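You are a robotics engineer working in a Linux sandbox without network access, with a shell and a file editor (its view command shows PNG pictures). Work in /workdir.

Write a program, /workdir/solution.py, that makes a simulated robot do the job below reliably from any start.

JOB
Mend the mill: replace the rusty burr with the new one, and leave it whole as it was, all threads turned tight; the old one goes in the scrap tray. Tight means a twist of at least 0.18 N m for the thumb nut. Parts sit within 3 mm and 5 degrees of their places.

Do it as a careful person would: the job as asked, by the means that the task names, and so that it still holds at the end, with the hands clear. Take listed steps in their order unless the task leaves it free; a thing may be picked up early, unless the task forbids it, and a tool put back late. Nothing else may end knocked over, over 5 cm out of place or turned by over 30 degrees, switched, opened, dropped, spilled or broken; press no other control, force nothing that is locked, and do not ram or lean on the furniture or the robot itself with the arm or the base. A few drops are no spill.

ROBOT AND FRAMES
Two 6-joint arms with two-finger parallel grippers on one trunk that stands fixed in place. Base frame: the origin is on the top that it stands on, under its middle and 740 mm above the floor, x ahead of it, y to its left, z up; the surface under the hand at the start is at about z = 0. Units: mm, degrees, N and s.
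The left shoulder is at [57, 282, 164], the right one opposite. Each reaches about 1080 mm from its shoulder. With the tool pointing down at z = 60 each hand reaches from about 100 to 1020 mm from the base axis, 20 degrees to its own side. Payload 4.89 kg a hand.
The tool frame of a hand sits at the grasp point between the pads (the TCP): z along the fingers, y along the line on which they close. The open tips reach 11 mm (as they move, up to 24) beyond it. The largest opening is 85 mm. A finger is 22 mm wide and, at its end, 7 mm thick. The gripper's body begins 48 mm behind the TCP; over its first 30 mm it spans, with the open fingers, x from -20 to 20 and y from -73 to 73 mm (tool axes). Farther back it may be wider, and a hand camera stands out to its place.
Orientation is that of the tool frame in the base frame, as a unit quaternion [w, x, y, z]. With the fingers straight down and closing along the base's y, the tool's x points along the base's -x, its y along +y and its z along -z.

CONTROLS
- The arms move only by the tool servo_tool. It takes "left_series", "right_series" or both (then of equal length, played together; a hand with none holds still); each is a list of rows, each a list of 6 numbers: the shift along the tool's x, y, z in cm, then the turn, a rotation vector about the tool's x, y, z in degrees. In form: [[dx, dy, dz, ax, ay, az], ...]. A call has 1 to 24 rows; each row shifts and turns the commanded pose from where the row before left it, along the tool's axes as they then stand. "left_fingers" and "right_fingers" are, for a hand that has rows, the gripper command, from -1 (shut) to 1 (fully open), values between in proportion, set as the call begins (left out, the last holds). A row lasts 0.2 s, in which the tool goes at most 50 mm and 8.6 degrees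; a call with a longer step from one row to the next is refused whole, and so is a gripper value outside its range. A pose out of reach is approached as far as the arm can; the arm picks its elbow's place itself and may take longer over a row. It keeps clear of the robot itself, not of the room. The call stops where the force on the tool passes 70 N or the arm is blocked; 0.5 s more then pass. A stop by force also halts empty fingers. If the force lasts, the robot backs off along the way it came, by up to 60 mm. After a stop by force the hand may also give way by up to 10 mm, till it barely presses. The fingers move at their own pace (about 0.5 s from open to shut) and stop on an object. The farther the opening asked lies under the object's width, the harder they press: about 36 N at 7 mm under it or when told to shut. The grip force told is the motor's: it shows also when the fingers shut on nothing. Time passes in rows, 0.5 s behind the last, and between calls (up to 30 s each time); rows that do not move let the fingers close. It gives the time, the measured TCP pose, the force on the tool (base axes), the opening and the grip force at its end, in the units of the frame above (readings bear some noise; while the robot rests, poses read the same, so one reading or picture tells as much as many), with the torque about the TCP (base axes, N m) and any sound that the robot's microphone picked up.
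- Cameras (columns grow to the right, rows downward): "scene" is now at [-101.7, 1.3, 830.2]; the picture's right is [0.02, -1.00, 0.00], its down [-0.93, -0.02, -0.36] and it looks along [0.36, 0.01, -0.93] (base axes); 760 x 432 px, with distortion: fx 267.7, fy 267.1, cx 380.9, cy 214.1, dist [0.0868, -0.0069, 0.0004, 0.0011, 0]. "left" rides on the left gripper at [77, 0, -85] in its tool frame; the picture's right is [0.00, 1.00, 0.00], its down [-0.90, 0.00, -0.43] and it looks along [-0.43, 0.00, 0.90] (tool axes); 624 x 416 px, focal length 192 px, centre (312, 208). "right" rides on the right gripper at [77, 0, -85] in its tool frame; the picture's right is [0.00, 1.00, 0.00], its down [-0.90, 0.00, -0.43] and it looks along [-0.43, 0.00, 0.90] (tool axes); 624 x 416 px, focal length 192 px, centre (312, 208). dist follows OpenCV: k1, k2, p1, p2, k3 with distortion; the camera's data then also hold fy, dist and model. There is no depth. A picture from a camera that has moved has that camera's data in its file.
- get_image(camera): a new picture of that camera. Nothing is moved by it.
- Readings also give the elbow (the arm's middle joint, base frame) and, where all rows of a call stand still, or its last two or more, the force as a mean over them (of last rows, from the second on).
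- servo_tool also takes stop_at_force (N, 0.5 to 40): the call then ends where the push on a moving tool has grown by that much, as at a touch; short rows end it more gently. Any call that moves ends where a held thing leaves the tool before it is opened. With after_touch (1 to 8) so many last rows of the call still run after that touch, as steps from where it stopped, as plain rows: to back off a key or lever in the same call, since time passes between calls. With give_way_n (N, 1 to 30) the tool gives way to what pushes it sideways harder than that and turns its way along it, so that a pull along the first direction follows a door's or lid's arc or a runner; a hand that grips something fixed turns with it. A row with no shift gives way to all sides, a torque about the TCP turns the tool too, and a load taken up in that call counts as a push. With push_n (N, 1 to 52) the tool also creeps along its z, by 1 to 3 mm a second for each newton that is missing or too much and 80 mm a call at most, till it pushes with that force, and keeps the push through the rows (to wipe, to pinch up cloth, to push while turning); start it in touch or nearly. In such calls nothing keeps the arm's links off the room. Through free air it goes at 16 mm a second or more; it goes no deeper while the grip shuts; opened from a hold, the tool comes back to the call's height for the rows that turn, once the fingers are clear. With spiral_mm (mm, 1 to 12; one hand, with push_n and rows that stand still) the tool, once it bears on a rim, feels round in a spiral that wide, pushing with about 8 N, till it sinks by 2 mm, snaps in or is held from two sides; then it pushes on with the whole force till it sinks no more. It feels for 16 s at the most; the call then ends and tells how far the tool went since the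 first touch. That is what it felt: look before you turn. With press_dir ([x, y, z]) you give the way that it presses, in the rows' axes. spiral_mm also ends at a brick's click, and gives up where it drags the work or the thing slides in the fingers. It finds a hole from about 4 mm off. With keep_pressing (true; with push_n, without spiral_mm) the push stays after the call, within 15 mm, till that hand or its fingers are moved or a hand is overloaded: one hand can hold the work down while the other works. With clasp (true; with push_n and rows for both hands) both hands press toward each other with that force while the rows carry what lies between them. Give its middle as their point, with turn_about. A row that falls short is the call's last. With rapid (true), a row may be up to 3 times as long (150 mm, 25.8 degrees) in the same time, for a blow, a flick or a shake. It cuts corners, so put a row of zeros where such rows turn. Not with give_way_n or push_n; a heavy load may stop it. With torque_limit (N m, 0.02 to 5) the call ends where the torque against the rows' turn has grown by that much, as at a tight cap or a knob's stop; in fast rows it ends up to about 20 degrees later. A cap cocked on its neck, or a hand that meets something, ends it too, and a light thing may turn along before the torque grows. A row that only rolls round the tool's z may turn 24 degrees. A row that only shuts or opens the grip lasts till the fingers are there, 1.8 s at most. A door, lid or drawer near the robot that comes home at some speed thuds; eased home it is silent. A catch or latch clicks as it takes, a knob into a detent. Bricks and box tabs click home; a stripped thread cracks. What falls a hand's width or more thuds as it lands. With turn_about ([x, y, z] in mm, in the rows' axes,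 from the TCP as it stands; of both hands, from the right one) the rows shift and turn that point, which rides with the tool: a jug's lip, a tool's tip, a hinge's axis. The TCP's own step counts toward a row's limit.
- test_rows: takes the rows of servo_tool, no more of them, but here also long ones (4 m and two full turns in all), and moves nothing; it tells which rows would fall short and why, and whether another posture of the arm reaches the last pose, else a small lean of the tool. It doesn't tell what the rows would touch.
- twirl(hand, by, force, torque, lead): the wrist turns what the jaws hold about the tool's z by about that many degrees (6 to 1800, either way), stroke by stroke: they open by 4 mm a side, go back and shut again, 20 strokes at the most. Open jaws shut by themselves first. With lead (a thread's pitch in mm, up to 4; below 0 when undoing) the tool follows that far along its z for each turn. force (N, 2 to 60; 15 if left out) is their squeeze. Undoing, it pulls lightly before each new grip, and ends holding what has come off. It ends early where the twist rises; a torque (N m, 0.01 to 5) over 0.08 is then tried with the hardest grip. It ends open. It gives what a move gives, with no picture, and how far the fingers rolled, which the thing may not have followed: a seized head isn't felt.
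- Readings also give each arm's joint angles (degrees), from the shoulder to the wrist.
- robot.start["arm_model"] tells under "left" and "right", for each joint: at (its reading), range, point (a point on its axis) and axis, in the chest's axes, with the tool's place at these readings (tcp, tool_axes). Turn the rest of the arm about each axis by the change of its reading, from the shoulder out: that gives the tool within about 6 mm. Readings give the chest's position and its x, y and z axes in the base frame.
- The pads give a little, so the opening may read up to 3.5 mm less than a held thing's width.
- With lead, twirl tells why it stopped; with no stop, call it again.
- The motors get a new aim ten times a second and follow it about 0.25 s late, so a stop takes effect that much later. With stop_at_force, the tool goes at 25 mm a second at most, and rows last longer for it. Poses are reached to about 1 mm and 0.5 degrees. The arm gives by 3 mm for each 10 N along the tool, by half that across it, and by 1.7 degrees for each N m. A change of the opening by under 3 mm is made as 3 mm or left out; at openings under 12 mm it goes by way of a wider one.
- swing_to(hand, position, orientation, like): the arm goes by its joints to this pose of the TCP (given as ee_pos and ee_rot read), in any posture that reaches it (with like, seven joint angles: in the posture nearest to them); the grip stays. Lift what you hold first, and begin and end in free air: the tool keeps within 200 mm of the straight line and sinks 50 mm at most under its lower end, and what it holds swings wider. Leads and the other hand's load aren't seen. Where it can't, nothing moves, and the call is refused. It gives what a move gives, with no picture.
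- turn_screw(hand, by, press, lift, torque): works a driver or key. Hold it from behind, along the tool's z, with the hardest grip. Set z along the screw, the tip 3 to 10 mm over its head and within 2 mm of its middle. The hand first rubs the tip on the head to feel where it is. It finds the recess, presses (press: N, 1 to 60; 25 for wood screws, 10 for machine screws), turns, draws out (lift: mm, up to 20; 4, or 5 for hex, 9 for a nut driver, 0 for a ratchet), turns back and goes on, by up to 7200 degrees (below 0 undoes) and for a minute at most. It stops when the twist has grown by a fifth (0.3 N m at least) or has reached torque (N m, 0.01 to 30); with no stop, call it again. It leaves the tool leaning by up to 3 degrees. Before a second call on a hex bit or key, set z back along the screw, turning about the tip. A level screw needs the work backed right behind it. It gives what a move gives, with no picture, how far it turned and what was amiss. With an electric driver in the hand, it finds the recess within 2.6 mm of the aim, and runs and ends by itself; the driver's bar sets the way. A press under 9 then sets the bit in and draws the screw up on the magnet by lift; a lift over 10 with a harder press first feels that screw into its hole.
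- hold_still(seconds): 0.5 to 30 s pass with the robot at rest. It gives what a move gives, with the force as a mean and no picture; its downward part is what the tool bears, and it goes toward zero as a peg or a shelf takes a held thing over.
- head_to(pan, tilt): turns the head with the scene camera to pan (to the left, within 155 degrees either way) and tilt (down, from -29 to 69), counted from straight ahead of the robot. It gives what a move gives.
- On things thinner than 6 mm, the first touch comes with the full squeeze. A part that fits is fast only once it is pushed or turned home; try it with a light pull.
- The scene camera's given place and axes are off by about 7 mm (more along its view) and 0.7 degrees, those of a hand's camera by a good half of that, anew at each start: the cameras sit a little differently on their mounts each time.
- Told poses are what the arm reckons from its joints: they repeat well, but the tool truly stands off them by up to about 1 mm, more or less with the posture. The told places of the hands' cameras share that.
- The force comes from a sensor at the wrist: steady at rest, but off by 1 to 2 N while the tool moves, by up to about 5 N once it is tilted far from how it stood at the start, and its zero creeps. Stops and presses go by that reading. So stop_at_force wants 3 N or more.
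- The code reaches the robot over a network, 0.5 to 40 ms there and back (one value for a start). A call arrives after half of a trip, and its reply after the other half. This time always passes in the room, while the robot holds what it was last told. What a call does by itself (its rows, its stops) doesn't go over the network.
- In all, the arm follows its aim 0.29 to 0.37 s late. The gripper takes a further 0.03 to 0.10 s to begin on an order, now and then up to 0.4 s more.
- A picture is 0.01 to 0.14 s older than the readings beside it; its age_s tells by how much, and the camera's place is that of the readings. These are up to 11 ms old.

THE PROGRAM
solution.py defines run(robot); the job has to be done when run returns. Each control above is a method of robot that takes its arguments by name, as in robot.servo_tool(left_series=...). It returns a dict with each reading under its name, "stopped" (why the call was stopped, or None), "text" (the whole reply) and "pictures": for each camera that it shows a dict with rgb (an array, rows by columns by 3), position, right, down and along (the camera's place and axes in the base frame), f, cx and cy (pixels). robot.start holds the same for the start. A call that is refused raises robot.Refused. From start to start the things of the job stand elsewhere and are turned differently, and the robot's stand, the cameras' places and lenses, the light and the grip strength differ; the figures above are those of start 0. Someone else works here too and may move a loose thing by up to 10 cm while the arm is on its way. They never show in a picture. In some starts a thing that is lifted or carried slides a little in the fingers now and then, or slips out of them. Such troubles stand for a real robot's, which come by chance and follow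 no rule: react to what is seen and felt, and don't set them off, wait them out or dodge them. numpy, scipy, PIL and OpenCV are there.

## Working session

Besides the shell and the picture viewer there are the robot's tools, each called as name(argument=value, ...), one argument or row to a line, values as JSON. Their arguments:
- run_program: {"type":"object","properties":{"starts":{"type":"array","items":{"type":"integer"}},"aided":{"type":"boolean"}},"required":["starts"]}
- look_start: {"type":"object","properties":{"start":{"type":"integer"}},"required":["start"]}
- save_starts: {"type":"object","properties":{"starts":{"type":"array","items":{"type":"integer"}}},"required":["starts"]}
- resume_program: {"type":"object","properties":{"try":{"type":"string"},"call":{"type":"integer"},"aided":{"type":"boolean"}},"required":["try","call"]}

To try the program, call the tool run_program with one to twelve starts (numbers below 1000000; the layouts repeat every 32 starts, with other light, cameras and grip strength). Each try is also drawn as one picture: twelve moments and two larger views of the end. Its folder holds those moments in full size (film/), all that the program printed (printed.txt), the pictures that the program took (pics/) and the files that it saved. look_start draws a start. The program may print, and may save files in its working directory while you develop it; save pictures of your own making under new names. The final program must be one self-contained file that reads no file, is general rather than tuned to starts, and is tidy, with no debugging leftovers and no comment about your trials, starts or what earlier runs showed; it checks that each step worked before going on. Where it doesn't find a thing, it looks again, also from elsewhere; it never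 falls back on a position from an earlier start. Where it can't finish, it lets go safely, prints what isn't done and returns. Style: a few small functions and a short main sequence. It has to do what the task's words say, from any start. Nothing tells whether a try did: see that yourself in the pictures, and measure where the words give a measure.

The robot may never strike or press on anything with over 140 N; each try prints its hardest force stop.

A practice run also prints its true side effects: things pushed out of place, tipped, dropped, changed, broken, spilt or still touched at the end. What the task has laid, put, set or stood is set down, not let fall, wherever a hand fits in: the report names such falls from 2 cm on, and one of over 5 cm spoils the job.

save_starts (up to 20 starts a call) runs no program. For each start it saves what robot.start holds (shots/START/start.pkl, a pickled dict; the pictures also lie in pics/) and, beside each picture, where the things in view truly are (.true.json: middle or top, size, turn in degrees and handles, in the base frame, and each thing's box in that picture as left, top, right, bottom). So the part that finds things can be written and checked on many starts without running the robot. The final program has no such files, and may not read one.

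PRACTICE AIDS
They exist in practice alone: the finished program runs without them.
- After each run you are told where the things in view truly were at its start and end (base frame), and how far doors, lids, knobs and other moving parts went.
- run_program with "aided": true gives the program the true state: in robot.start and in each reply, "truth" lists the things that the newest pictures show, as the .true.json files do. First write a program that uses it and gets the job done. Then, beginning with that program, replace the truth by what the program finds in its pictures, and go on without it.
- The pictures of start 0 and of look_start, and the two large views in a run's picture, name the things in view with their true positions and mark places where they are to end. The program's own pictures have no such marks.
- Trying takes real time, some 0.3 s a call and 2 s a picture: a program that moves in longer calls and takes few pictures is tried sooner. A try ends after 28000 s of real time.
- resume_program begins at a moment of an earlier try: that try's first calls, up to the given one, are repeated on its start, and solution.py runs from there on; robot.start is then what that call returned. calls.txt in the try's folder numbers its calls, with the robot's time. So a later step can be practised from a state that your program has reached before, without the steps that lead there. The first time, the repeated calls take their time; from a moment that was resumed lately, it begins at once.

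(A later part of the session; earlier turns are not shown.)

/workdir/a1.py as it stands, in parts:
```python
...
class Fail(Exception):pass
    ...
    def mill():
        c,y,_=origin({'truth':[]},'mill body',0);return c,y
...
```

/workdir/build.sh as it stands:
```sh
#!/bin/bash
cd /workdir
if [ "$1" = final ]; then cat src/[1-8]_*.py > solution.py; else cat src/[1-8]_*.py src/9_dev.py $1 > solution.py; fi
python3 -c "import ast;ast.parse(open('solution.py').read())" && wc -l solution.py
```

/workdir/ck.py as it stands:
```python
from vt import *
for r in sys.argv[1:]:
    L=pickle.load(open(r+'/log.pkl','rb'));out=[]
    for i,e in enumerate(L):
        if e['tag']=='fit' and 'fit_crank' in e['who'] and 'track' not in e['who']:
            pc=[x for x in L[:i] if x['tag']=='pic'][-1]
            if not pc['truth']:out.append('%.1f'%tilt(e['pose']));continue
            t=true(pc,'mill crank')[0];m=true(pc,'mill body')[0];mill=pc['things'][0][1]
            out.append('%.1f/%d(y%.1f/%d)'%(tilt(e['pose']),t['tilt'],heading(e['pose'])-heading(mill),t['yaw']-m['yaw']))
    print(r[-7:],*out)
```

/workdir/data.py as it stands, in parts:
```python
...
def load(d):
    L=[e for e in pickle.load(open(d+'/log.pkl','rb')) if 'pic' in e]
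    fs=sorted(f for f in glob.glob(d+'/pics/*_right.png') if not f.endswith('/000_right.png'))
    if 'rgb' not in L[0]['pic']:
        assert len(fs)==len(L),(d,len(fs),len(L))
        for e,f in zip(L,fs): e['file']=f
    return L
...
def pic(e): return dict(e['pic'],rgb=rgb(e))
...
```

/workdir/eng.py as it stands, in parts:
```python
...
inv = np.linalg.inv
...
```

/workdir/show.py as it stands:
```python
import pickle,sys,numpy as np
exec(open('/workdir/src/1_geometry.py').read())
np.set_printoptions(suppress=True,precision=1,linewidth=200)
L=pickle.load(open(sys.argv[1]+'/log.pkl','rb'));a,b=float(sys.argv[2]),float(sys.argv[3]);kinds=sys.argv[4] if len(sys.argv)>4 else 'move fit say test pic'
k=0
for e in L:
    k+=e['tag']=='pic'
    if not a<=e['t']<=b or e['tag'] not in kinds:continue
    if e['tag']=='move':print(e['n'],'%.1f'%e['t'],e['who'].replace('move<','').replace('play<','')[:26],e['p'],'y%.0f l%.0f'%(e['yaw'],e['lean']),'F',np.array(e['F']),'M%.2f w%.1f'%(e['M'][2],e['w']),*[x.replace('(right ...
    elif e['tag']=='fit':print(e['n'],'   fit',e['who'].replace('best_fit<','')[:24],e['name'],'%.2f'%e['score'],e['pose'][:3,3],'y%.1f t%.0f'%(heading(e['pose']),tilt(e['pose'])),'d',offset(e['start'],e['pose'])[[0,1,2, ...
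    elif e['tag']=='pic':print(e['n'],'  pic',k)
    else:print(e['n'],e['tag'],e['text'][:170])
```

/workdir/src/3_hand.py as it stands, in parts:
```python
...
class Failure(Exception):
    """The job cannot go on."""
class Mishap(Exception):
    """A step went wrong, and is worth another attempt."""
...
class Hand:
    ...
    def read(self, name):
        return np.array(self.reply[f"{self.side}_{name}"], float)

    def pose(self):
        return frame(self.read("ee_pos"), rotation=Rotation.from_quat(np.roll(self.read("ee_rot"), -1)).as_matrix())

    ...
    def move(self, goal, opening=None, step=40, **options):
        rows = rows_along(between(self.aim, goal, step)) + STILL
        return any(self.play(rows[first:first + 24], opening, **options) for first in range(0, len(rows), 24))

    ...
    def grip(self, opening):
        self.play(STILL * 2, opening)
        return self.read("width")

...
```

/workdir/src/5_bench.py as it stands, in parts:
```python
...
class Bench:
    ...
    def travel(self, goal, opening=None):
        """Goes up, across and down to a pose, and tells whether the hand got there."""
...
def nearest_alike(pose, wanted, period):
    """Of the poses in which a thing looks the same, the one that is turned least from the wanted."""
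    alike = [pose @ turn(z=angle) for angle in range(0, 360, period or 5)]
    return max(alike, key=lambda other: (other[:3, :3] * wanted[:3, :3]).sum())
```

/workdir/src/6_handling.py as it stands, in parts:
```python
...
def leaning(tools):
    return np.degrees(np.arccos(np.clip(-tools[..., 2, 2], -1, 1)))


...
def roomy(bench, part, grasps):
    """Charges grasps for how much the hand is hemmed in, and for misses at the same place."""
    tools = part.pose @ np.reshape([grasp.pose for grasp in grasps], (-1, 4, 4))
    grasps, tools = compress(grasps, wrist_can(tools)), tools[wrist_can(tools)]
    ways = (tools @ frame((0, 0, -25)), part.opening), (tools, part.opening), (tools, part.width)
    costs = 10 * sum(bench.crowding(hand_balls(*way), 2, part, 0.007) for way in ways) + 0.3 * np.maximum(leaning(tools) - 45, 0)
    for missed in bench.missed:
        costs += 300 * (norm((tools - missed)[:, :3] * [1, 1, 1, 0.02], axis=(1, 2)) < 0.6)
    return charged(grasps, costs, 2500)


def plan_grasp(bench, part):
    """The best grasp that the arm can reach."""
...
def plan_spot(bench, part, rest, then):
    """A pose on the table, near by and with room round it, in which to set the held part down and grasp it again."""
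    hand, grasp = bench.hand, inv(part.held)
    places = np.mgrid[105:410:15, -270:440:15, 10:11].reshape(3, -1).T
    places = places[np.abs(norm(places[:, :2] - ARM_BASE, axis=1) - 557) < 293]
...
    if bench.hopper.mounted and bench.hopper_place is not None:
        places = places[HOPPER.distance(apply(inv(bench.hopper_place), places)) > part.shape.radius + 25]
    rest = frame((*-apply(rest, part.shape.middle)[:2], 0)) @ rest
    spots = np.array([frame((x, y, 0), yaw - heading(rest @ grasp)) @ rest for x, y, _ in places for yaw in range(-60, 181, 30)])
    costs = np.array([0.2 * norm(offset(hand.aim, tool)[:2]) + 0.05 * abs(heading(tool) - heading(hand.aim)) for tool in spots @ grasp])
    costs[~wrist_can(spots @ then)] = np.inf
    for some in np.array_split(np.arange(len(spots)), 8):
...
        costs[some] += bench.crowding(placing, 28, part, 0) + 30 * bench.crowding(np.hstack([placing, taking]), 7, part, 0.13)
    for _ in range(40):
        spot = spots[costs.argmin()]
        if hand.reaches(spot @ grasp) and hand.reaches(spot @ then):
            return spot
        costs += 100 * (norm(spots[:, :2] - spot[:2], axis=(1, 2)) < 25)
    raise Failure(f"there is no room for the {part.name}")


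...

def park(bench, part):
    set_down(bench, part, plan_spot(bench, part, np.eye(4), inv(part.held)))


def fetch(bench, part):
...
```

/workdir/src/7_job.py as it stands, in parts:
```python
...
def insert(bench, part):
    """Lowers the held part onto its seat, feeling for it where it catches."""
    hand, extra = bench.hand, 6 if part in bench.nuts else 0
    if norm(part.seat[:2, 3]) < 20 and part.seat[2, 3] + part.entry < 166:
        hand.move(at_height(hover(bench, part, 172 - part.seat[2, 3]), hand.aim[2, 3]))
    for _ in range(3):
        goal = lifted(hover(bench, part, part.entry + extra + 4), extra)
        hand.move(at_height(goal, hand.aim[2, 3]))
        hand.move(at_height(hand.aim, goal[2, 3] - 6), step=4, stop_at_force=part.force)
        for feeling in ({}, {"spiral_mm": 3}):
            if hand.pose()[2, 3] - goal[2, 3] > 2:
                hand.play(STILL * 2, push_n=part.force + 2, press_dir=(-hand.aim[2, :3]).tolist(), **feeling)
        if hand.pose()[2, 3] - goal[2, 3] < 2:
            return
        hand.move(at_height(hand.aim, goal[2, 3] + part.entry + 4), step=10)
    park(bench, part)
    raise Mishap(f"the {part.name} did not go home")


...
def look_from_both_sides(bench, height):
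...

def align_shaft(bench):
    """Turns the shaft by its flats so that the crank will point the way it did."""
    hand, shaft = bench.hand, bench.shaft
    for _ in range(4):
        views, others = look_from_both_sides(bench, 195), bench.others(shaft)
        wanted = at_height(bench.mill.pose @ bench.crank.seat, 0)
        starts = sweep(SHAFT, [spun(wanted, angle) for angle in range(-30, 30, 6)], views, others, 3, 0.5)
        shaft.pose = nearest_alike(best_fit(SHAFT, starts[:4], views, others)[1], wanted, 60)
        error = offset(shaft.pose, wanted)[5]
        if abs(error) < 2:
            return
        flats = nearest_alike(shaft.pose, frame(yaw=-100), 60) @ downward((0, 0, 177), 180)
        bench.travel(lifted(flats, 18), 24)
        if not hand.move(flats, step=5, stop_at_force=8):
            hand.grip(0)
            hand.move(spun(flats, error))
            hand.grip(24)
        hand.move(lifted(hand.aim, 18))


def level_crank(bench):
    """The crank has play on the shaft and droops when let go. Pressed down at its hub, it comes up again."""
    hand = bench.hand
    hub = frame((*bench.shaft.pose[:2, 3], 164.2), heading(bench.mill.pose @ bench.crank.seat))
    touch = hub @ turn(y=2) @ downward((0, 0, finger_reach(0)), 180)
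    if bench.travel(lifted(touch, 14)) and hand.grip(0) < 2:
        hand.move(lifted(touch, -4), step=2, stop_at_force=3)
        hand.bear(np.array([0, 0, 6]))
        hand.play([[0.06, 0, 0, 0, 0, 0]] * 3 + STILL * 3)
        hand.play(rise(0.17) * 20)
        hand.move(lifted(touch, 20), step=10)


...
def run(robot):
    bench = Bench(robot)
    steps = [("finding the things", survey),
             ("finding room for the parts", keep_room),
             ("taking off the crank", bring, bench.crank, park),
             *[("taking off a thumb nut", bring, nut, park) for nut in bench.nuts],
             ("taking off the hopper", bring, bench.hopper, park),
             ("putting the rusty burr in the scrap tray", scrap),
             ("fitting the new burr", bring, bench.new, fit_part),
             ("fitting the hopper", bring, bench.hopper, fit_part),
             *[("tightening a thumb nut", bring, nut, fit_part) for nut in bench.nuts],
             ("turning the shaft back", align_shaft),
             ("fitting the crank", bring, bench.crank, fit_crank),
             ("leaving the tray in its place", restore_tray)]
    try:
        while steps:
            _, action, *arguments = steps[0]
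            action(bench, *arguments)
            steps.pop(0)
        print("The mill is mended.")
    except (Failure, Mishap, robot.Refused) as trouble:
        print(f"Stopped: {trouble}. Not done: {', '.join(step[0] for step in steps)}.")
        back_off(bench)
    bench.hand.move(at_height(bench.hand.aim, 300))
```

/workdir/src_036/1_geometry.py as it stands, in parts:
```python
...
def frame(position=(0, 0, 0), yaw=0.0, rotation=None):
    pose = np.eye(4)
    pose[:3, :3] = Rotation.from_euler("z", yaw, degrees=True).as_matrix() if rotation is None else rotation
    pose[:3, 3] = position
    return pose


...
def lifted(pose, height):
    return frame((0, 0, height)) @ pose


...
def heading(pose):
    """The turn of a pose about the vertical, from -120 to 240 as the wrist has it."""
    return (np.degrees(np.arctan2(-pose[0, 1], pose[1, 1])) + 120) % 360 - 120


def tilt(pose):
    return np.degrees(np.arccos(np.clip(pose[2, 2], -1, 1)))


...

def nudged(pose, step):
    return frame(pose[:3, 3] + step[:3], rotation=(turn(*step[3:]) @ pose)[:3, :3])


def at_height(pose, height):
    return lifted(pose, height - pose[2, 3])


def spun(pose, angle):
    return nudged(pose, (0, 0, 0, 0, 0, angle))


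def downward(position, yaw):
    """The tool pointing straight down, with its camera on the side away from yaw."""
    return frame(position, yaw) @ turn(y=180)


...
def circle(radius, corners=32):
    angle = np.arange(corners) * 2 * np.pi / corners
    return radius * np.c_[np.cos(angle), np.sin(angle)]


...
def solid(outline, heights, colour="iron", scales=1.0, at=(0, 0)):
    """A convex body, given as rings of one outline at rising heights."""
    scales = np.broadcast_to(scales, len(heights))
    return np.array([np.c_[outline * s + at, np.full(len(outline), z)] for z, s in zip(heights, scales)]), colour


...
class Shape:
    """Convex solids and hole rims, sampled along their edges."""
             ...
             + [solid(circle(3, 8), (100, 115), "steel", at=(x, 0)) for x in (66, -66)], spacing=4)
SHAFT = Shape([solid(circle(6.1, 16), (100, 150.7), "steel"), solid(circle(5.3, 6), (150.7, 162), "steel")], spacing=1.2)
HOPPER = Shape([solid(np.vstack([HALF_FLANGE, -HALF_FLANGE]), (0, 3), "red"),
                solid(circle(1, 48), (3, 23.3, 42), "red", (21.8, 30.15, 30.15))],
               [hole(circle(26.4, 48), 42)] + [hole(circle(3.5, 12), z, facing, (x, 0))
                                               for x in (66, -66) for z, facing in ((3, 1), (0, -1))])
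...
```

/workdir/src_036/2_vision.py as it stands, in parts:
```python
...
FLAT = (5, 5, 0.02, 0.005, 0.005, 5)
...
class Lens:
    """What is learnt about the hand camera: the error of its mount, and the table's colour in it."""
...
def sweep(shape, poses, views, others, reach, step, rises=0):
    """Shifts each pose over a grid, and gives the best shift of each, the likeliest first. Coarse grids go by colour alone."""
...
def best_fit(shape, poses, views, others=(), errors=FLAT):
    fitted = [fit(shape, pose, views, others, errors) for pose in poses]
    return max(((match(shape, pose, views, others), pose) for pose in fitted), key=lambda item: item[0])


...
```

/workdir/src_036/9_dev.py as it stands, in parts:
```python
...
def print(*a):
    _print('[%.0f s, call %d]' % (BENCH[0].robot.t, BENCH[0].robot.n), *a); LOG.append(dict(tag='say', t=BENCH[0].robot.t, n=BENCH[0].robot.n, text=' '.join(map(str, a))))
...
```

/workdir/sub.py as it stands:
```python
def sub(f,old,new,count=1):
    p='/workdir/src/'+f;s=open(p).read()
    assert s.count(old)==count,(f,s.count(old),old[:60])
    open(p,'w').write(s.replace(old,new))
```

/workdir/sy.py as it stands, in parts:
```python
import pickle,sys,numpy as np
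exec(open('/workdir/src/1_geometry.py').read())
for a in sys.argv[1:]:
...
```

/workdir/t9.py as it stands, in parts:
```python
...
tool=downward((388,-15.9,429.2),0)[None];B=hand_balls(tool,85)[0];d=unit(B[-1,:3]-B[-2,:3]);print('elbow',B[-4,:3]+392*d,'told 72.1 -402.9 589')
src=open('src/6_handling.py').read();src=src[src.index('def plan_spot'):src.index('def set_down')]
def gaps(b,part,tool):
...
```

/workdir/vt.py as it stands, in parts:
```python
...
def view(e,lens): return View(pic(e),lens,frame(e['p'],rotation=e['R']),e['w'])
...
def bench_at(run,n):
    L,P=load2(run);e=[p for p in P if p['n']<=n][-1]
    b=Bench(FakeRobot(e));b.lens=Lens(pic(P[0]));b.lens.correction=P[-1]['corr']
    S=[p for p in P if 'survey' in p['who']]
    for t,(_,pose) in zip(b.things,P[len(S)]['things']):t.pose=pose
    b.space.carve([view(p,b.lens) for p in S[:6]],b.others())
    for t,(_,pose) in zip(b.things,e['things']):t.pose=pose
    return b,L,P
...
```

View /workdir/pics/n1.png

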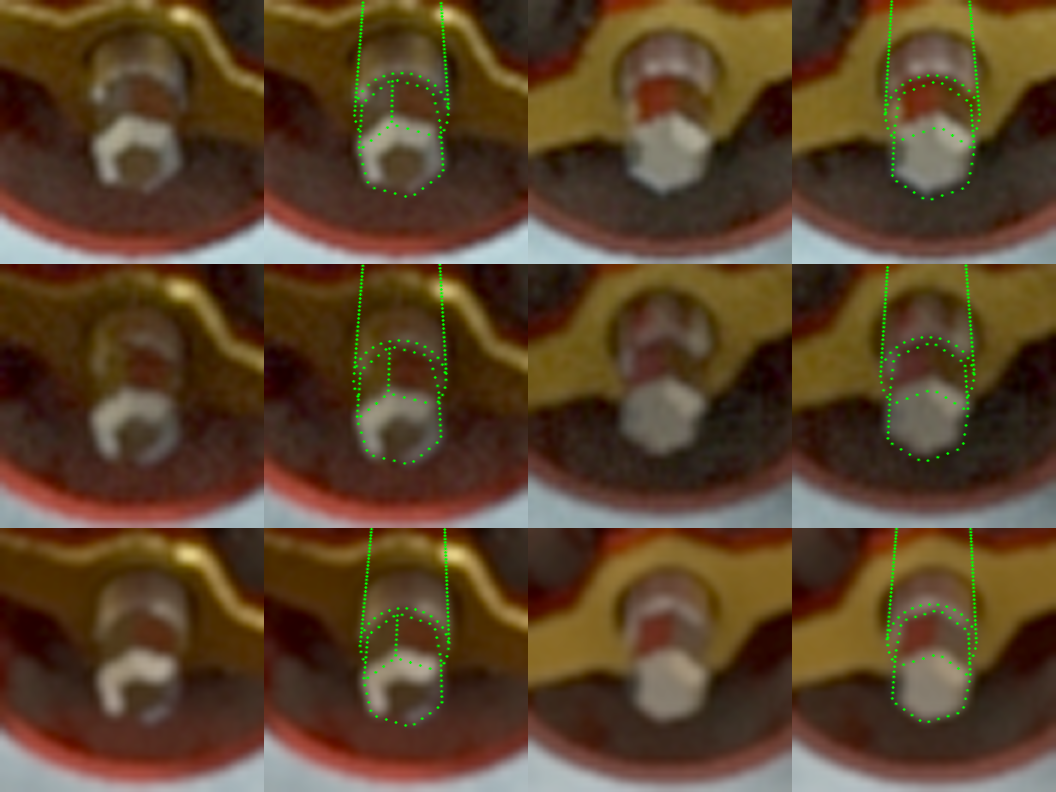

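```bash
cd /workdir && cat > sh2.py <<'E'
from vt import *
cases=pickle.load(open('shaft_cases.pkl','rb'))
out=[]
for a,b in zip(cases,cases[1:]):
    if a['run']!=b['run']:continue
    L=pickle.load(open(a['run']+'/log.pkl','rb'));M=[e for e in L if e['tag']=='move' and a['n']<e['n']<b['n'] and 'align' in e['who']]
    g=[i for i,e in enumerate(M) if e['w']<14]
    if len(g)<2:continue
    y0,y1=M[g[0]]['yaw'],M[g[1]]['yaw'];w=lambda x:(x+30)%60-30
    out.append((round(w(a['true']-y0)),round(w(b['true']-y1)),M[g[0]]['w'],M[g[1]]['w']))
out.sort(key=lambda o:abs(o[0]))
print('(off before, off after, width, width)',*out)
E
python3 sh2.py; cat > sh3.py <<'E'
from vt import *
cases=pickle.load(open('shaft_cases.pkl','rb'))
seen={};C=[]
for c in cases:
    seen[c['run']]=seen.get(c['run'],0)+1
    if seen[c['run']]<=2:C.append(c)
for c in C:
    lens=Lens(pic(c['first']));lens.correction=c['ps'][-1]['corr'];c['v']=[view(p,lens) for p in c['ps']]
    for v in c['v']:v.colours=v.colours.astype(np.float16)
    th=dict(c['ps'][-1]['things']);c['others']=[(HOPPER,th['hopper'])]
def run(name,sh,errors=FLAT):
    E=[];S=[];Z=[]
    for c in C:
        base=spun(c['pose'],c['true']-heading(c['pose'])+2.5)
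        starts=sweep(sh,[spun(base,a) for a in range(-30,30,6)],c['v'],c['others'],3,0.5)
        s,p=best_fit(sh,starts[:4],c['v'],c['others'],errors);E.append((heading(p)-c['true']+30)%60-30);S.append(s);Z.append(p[2,3])
    print(name,'err',np.percentile(np.abs(E),[50,75,90,95,100]).round(1),'score %.3f'%np.mean(S),'z %.1f'%np.median(Z),flush=True)
if __name__=='__main__':
    print(len(C));stem=solid(circle(6.1,16),(100,150.7),'steel')
    run('now',SHAFT)
    for top,r in ((160,5.3),(159.5,5.3),(160,5.6),(160.5,5.6)):
        run('flat %s %s'%(top,r),Shape([stem,solid(circle(r,6),(150.7,top),'steel')],spacing=1.2))
        run('chamfer %s %s'%(top,r),Shape([stem,solid(circle(r,6),(150.7,top,162),'steel',(1,1,0.6))],spacing=1.2))
E
OMP_NUM_THREADS=1 timeout 560 python3 sh3.py
```

```text
(off before, off after, width, width) (0, -2, 9.2, 9.2) (0, 0, 8.8, 8.8) (0, 0, 8.8, 8.8) (0, 0, 8.8, 8.8) (1, 1, 9.2, 9.2) (2, 1, 9.2, 9.2) (-2, -2, 9.2, 9.2) (-2, -2, 9.2, 9.2) (-2, -1, 9.2, 9.2) (-2, -2, 9.1, 9.1) (2, 1, 9.4, 9.4) (-2, -2, 9.2, 9.2) (-3, -2, 9.3, 9.3) (-3, -1, 9.2, 9.2) (3, 2, 9.2, 9.2) (3, 2, 9.2, 9.2) (-3, -2, 9.2, 9.2) (3, -1, 9.2, 9.2) (3, 2, 9.1, 9.1) (-3, -2, 9.2, 9.2) (-3, -1, 8.8, 8.8) (-3, -3, 9.1, 9.1) (3, 1, 9.2, 9.2) (3, 2, 9.2, 9.2) (-3, -1, 9.4, 9.4) (3, 2, 9.1, 9.1) (3, 2, 9.3, 9.3) (4, 2, 9.2, 9.2) (-4, -2, 9.3, 9.3) (4, 3, 9.2, 9.2) (-4, -2, 9.2, 9.2) (-4, -2, 9.2, 9.2) (4, 2, 9.2, 9.2) (-4, -1, 9.2, 9.2) (-4, -2, 9.1, 9.1) (-4, -2, 9.2, 9.2) (-4, -2, 9.1, 9.1) (4, 2, 9.4, 9.4) (5, 2, 9.2, 9.2) (-5, -2, 9.2, 9.2) (-5, -2, 9.2, 9.2) (5, 2, 9.2, 9.2) (-5, -1, 9.2, 9.2) (-5, -2, 9.2, 9.2) (5, 2, 9.1, 9.1) (-5, -2, 9.1, 9.1) (-5, 0, 9.2, 9.2) (5, 2, 9.1, 9.1) (-5, -2, 9.3, 9.3) (-6, 2, 9.2, 9.2) (6, 2, 9.2, 9.2) (-6, 1, 9.1, 9.1) (6, 1, 8.8, 8.8) (7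, -1, 9.2, 9.2) (7, -2, 9.3, 9.3) (-8, 2, 9.3, 9.3) (9, -1, 9.3, 9.3) (10, -1, 9.2, 9.2) (10, -1, 9.2, 9.2) (-11, 1, 9.2, 9.2) (11, 0, 9.2, 9.2) (-11, 3, 9.1, 9.1) (12, -2, 9.2, 9.2) (-16, 2, 9.1, 9.1) (-17, 1, 9.9, 9.3) (17, -2, 9.9, 9.3) (-18, 3, 9.9, 9.2) (-19, -18, 10.0, 10.0) (-19, 2, 10.0, 9.2) (-21, 2, 9.9, 9.2) (-24, -24, 10.4, 10.4) (-26, -25, 10.4, 10.4)
92
now err [ 2.8  4.5 13.7 18.2 28.4] score 0.349 z -0.0
flat 160 5.3 err [ 1.9  3.1  7.2 11.  17. ] score 0.373 z -0.0
chamfer 160 5.3 err [ 2.7  4.9 19.8 27.  29. ] score 0.341 z -0.0
flat 159.5 5.3 err [ 2.4  3.7  8.7 20.6 28.6] score 0.363 z -0.0
chamfer 159.5 5.3 err [ 2.8  5.7 20.8 24.5 28.5] score 0.334 z -0.0
flat 160 5.6 err [ 2.   3.2  4.4  7.4 14. ] score 0.390 z -0.0
chamfer 160 5.6 err [ 2.1  3.1  5.8  7.2 16.2] score 0.352 z -0.0
flat 160.5 5.6 err [ 1.9  3.1  4.9  7.9 27.8] score 0.397 z -0.0
chamfer 160.5 5.6 err [ 2.4  4.2  6.7  8.  12.8] score 0.349 z -0.0
```

```bash
cd /workdir && python3 show.py runs/039_start42 850 900 "move say test" | cut -c1-210 | sed 's/stopped in row.*/STOP/' | awk '/test/{n++; if(n>4)next}1' | tail -n 18; python3 ck.py runs/039_start83 runs/039_start76 runs/039_start38; python3 - <<'E'
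import pickle,glob,os,collections
C=collections.Counter()
for r in sorted(glob.glob('runs/03[1589]_start*')):
    L=pickle.load(open(r+'/log.pkl','rb'))
    M=[e for e in L if e['tag']=='move' and e['who'].endswith('insert<fit_crank') and 'push_n' in e['opt']]
    C[''.join('s' if 'spiral_mm' in e['opt'] else 'p' for e in M)]+=1
print(C)
E
```

```text
445 882.1 arrive [ 67.8 -60.8 109.8] y130 l0 F [-0.1 -0.2  1.5] M-0.01 w41.9
446 883.5 arrive [ 67.6 -60.6 109.9] y130 l20 F [-0.3 -0.1  2.5] M-0.03 w41.9
447 884.7 arrive [ 67.7 -61.2  71.2] y130 l20 F [-0.7 -0.3  2.2] M-0.05 w41.9
449 886.3 take [ 66.5 -59.7  64.2] y130 l20 F [-0.4  0.2  2.5] M-0.02 w41.9
450 888.7 take [ 58.4 -49.8  28.4] y130 l20 F [-0.4 -0.5  2.6] M-0.05 w41.9
451 890.1 grip<take [ 58.5 -49.8  28.5] y130 l20 F [-0.5 -0.3  2.7] M-0.06 w24.0
452 891.8 lift_off [ 58.5 -49.   43. ] y130 l20 F [-0.9  0.   1.4] M-0.06 w24.0
454 test right hand would fall short: row 5, 6, 7, 8, 9, 10, 11, 12, 13, 14, 15 (row 5: the arm is stretched; short by 44.0 mm and 3.0 degrees; no clear posture reaches the last p
456 test right hand would fall short: row 5, 6, 7, 8, 9, 10, 11, 12, 13, 14, 15 (row 5: joint 3 at its end (1 is at the shoulder); short by 49.0 mm and 3.0 degrees; no clear postu
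458 test right hand would fall short: row 5, 6, 7, 8, 9, 10, 11, 12, 13, 14, 15 (row 5: joint 3 at its end (1 is at the shoulder); short by 25.0 mm and 3.0 degrees; no clear postu
460 test right hand would fall short: row 5, 6, 7, 8, 9, 10, 11, 12, 13, 14, 15 (row 5: joint 3 at its end (1 is at the shoulder); short by 27.0 mm and 3.0 degrees; no clear postu
532 say Stopped: there is no room for the crank. Not done: fitting the crank, leaving the tray in its place.
533 896.7 back_off [ 58.5 -48.8  28.5] y130 l20 F [-0.6  0.1  2.7] M-0.04 w24.0 STOP
534 897.9 grip<release [ 58.5 -48.8  28.5] y130 l20 F [-1.  -0.2  2.7] M-0.05 w41.6
535 899.5 release [ 67.5 -61.4  71.1] y130 l20 F [-1.2 -0.2  1.8] M-0.09 w41.6
start83 2.0/2(y4.1/4) 2.4/2(y4.3/4) 2.0/2(y4.2/5) 2.3/2(y4.3/5) 2.7/3(y4.3/5) 3.1/3(y2.1/2)
start76 2.1/2(y3.3/3)
start38 3.0/4(y2.0/2)
Counter({'': 37, 'ps': 2, 'psp': 1})
```

```bash
cd /workdir && python3 - <<'E'
import pickle,collections,re
L=pickle.load(open('runs/039_start42/log.pkl','rb'))
T=[e['text'] for e in L if e['tag']=='test' and e['n']>452]
print(len(T),len(set(T)));print(T[0]);print(collections.Counter(re.sub(r'.*?\((row \d+: [^;]*);.*',r'\1',t,flags=re.S) for t in T))
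E
cat > u7.py <<'E'
from vt import *
b,L,P=bench_at('runs/039_start42',448);c=b.crank
g=plan_grasp(b,c);print('grasp',g.cost,g.slack,'rest tilt',tilt(g.rest),'then lean',leaning(g.rest@g.then))
c.held=inv(g.pose);b.hand.load=c;b.hand.aim=lifted(c.pose@g.pose,15);seen=[]
def reaches(T):
    seen.append(T);return len(seen)%2==1
b.hand.reaches=reaches
try:plan_spot(b,c,g.rest,g.then)
except Failure:pass
print(*['(%d,%d,%d y%d dir%d)'%(*T[:3,3],heading(T),np.degrees(np.arctan2(T[1,2],T[0,2]))) for T in seen[1::2]])
E
python3 u7.py
```

```text
40 4
right hand would fall short: row 5, 6, 7, 8, 9, 10, 11, 12, 13, 14, 15 (row 5: the arm is stretched; short by 44.0 mm and 3.0 degrees; no clear posture reaches the last pose from here)
Counter({'row 5: joint 3 at its end (1 is at the shoulder)': 30, 'row 5: the arm is stretched': 10})
grasp 7.169528807166221 3.5 rest tilt 89.99999999999999 then lean 54.99999999999999
(99,-112,23 y180 dir0) (104,-162,23 y-30 dir150) (247,425,23 y90 dir-90) (292,425,23 y90 dir-90) (99,-112,23 y180 dir0) (104,-162,23 y-30 dir150) (327,389,23 y60 dir-120) (247,425,23 y90 dir-90) (282,404,23 y60 dir-120) (292,425,23 y90 dir-90) (99,-112,23 y180 dir0) (134,-162,23 y-30 dir150) (104,-162,23 y-30 dir150) (327,389,23 y60 dir-120) (247,425,23 y90 dir-90) (282,404,23 y60 dir-120) (292,425,23 y90 dir-90) (99,-112,23 y180 dir0) (134,-162,23 y-30 dir150) (104,-162,23 y-30 dir150) (327,389,23 y60 dir-120) (247,425,23 y90 dir-90) (282,404,23 y60 dir-120) (292,425,23 y90 dir-90) (99,-112,23 y180 dir0) (134,-162,23 y-30 dir150) (104,-162,23 y-30 dir150) (327,389,23 y60 dir-120) (247,425,23 y90 dir-90) (282,404,23 y60 dir-120) (292,425,23 y90 dir-90) (99,-112,23 y180 dir0) (134,-162,23 y-30 dir150) (104,-162,23 y-30 dir150) (327,389,23 y60 dir-120) (247,425,23 y90 dir-90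) (282,404,23 y60 dir-120) (292,425,23 y90 dir-90) (99,-112,23 y180 dir0) (134,-162,23 y-30 dir150)
```

```bash
cd /workdir && python3 - <<'E'
from sub import sub
import re
s=open('src/7_job.py').read()
a,b=s.index('def align_shaft(bench):'),s.index('def level_crank(bench):')
s=s[:a]+'''def reach_shaft(bench):
    """Puts the open fingers round the shaft, and gives the tool pose at which they face its flats when it is square."""
    hand, shaft = bench.hand, bench.shaft
    for _ in range(3):
        views, others = look_from_both_sides(bench, 195), bench.others(shaft)
        square = nearest_alike(at_height(bench.mill.pose @ bench.crank.seat, 0), frame(yaw=-110), 60)
        shaft.pose = best_fit(SHAFT, sweep(SHAFT, [square], views, others, 3, 0.5), views, others)[1]
        flats = downward((*shaft.pose[:2, 3], 177), heading(square) + 180)
        if bench.travel(lifted(flats, 18), 24) and not hand.move(flats, step=5, stop_at_force=8):
            return flats
    raise Failure("the fingers do not get round the shaft")


def square_shaft(bench):
    """Turns the shaft's hexagon so that the crank will point the way it did.

    A grip brings it onto its flats, unless the fingers meet its corners, and then they stay wider open.
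    """
    hand, flats = bench.hand, reach_shaft(bench)
    for _ in range(4):
        hand.move(spun(flats, 30))
        across_corners = hand.grip(0)
        hand.grip(24)
        hand.move(flats)
        if hand.grip(0) < across_corners - 0.5:
            hand.grip(24)
            hand.move(lifted(hand.aim, 18))
            return
    raise Failure("the shaft does not turn square")


'''+s[b:]
s=s.replace('("turning the shaft back", align_shaft)','("squaring the shaft", square_shaft)')
open('src/7_job.py','w').write(s)
sub('7_job.py','''    for _ in range(3):
        goal = lifted(hover''','''    for _ in range(1 if part is bench.crank else 3):
        goal = lifted(hover''')
sub('7_job.py','''    park(bench, part)
    raise Mishap(f"the {part.name} did not go home")''','''    park(bench, part)
    if part is bench.crank:
        square_shaft(bench)
    raise Mishap(f"the {part.name} did not go home")''')
sub('1_geometry.py','solid(circle(5.3, 6), (150.7, 162), "steel")','solid(circle(5.6, 6), (150.7, 160.3), "steel")')
sub('6_handling.py','''    for _ in range(40):
        spot = spots''','''    for _ in range(80):
        spot = spots''')
sub('6_handling.py','''        costs += 100 * (norm(spots[:, :2] - spot[:2], axis=(1, 2)) < 25)
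''','''        costs[close_to(spots, spot)] = np.inf
''')
sub('6_handling.py','''        costs += 300 * (norm((tools - missed)[:, :3] * [1, 1, 1, 0.02], axis=(1, 2)) < 0.6)
''','''        costs += 300 * close_to(tools, missed)
''')
sub('1_geometry.py','''def nudged(pose, step):''','''def close_to(poses, pose):
    """Which poses lie within about 30 mm or 25 degrees of another."""
    return norm((poses - pose)[:, :3] * [1, 1, 1, 0.02], axis=(1, 2)) < 0.6


def nudged(pose, step):''')
E
python3 u7.py | cut -c1-900; sed -n '/^def plan_spot/,/^def set_down/p' src/6_handling.py
```

```text
grasp 7.169528807166221 3.5 rest tilt 89.99999999999999 then lean 54.99999999999999
(99,-112,23 y180 dir0) (104,-162,23 y-30 dir150) (247,425,23 y90 dir-90) (292,425,23 y90 dir-90) (297,404,23 y60 dir-120) (327,389,23 y60 dir-120) (134,-162,23 y-30 dir150) (267,404,23 y60 dir-120) (129,-97,23 y180 dir0) (157,-96,23 y-59 dir120) (217,425,23 y90 dir-90) (237,404,23 y60 dir-120) (342,359,23 y60 dir-120) (142,-126,23 y-59 dir120) (277,441,23 y120 dir-60) (297,374,23 y60 dir-120) (134,-132,23 y-30 dir150) (322,410,23 y90 dir-90) (217,395,23 y90 dir-90) (284,-267,23 y-30 dir150) (255,-197,23 y150 dir-29) (292,395,23 y90 dir-90) (104,-192,23 y-30 dir150) (104,-132,23 y-30 dir150) (134,-192,23 y-30 dir150) (372,374,23 y60 dir-120) (277,411,23 y120 dir-60) (262,-231,23 y-59 dir120) (125,-97,23 y0 dir180) (307,426,23 y120 dir-60) (164,-132,23 y-30 dir150) (254,-252,23 y-30 dir150) (99,-82,23 y180 dir0) (125,-127,23 y0 dir180) (299,-297,23 y-30 dir150) (357,329,23 y60 dir-120) (33
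def plan_spot(bench, part, rest, then):
    """A pose on the table, near by and with room round it, in which to set the held part down and grasp it again."""
    hand, grasp = bench.hand, inv(part.held)
    places = np.mgrid[105:410:15, -270:440:15, 10:11].reshape(3, -1).T
    places = places[np.abs(norm(places[:, :2] - ARM_BASE, axis=1) - 557) < 293]
    places = places[bench.crowding(np.c_[places, np.full(len(places), 6)][:, None], 20, part, 0) == 0]
    if bench.hopper.mounted and bench.hopper_place is not None:
        places = places[HOPPER.distance(apply(inv(bench.hopper_place), places)) > part.shape.radius + 25]
    rest = frame((*-apply(rest, part.shape.middle)[:2], 0)) @ rest
    spots = np.array([frame((x, y, 0), yaw - heading(rest @ grasp)) @ rest for x, y, _ in places for yaw in range(-60, 181, 30)])
    costs = np.array([0.2 * norm(offset(hand.aim, tool)[:2]) + 0.05 * abs(heading(tool) - heading(hand.aim)) for tool in spots @ grasp])
    costs[~wrist_can(spots @ then)] = np.inf
    for some in np.array_split(np.arange(len(spots)), 8):
        placing, taking = hand_balls(spots[some] @ grasp, part.opening, part), hand_balls(spots[some] @ then, part.opening)
        costs[some] += bench.crowding(placing, 28, part, 0) + 30 * bench.crowding(np.hstack([placing, taking]), 7, part, 0.13)
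    for _ in range(80):
        spot = spots[costs.argmin()]
        if hand.reaches(spot @ grasp) and hand.reaches(spot @ then):
            return spot
        costs[close_to(spots, spot)] = np.inf
    raise Failure(f"there is no room for the {part.name}")


def set_down(bench, part, target, goal=None):
```

```bash
cd /workdir && cat > x5.py <<'E'


_square = square_shaft
def square_shaft(bench):
    hand, flats = bench.hand, reach_shaft(bench)
    angle = (14, 17, 20, 25, 30, -15, -18, -22, -28, 6)[int(bench.robot.start['pictures']['right']['rgb'].sum()) % 10]
    hand.grip(0); hand.move(spun(flats, angle)); hand.grip(24); hand.move(lifted(hand.aim, 18))
    print('shaft turned by', angle)
    _square(bench)
E
./build.sh x5.py
```

```text
1523 solution.py
```

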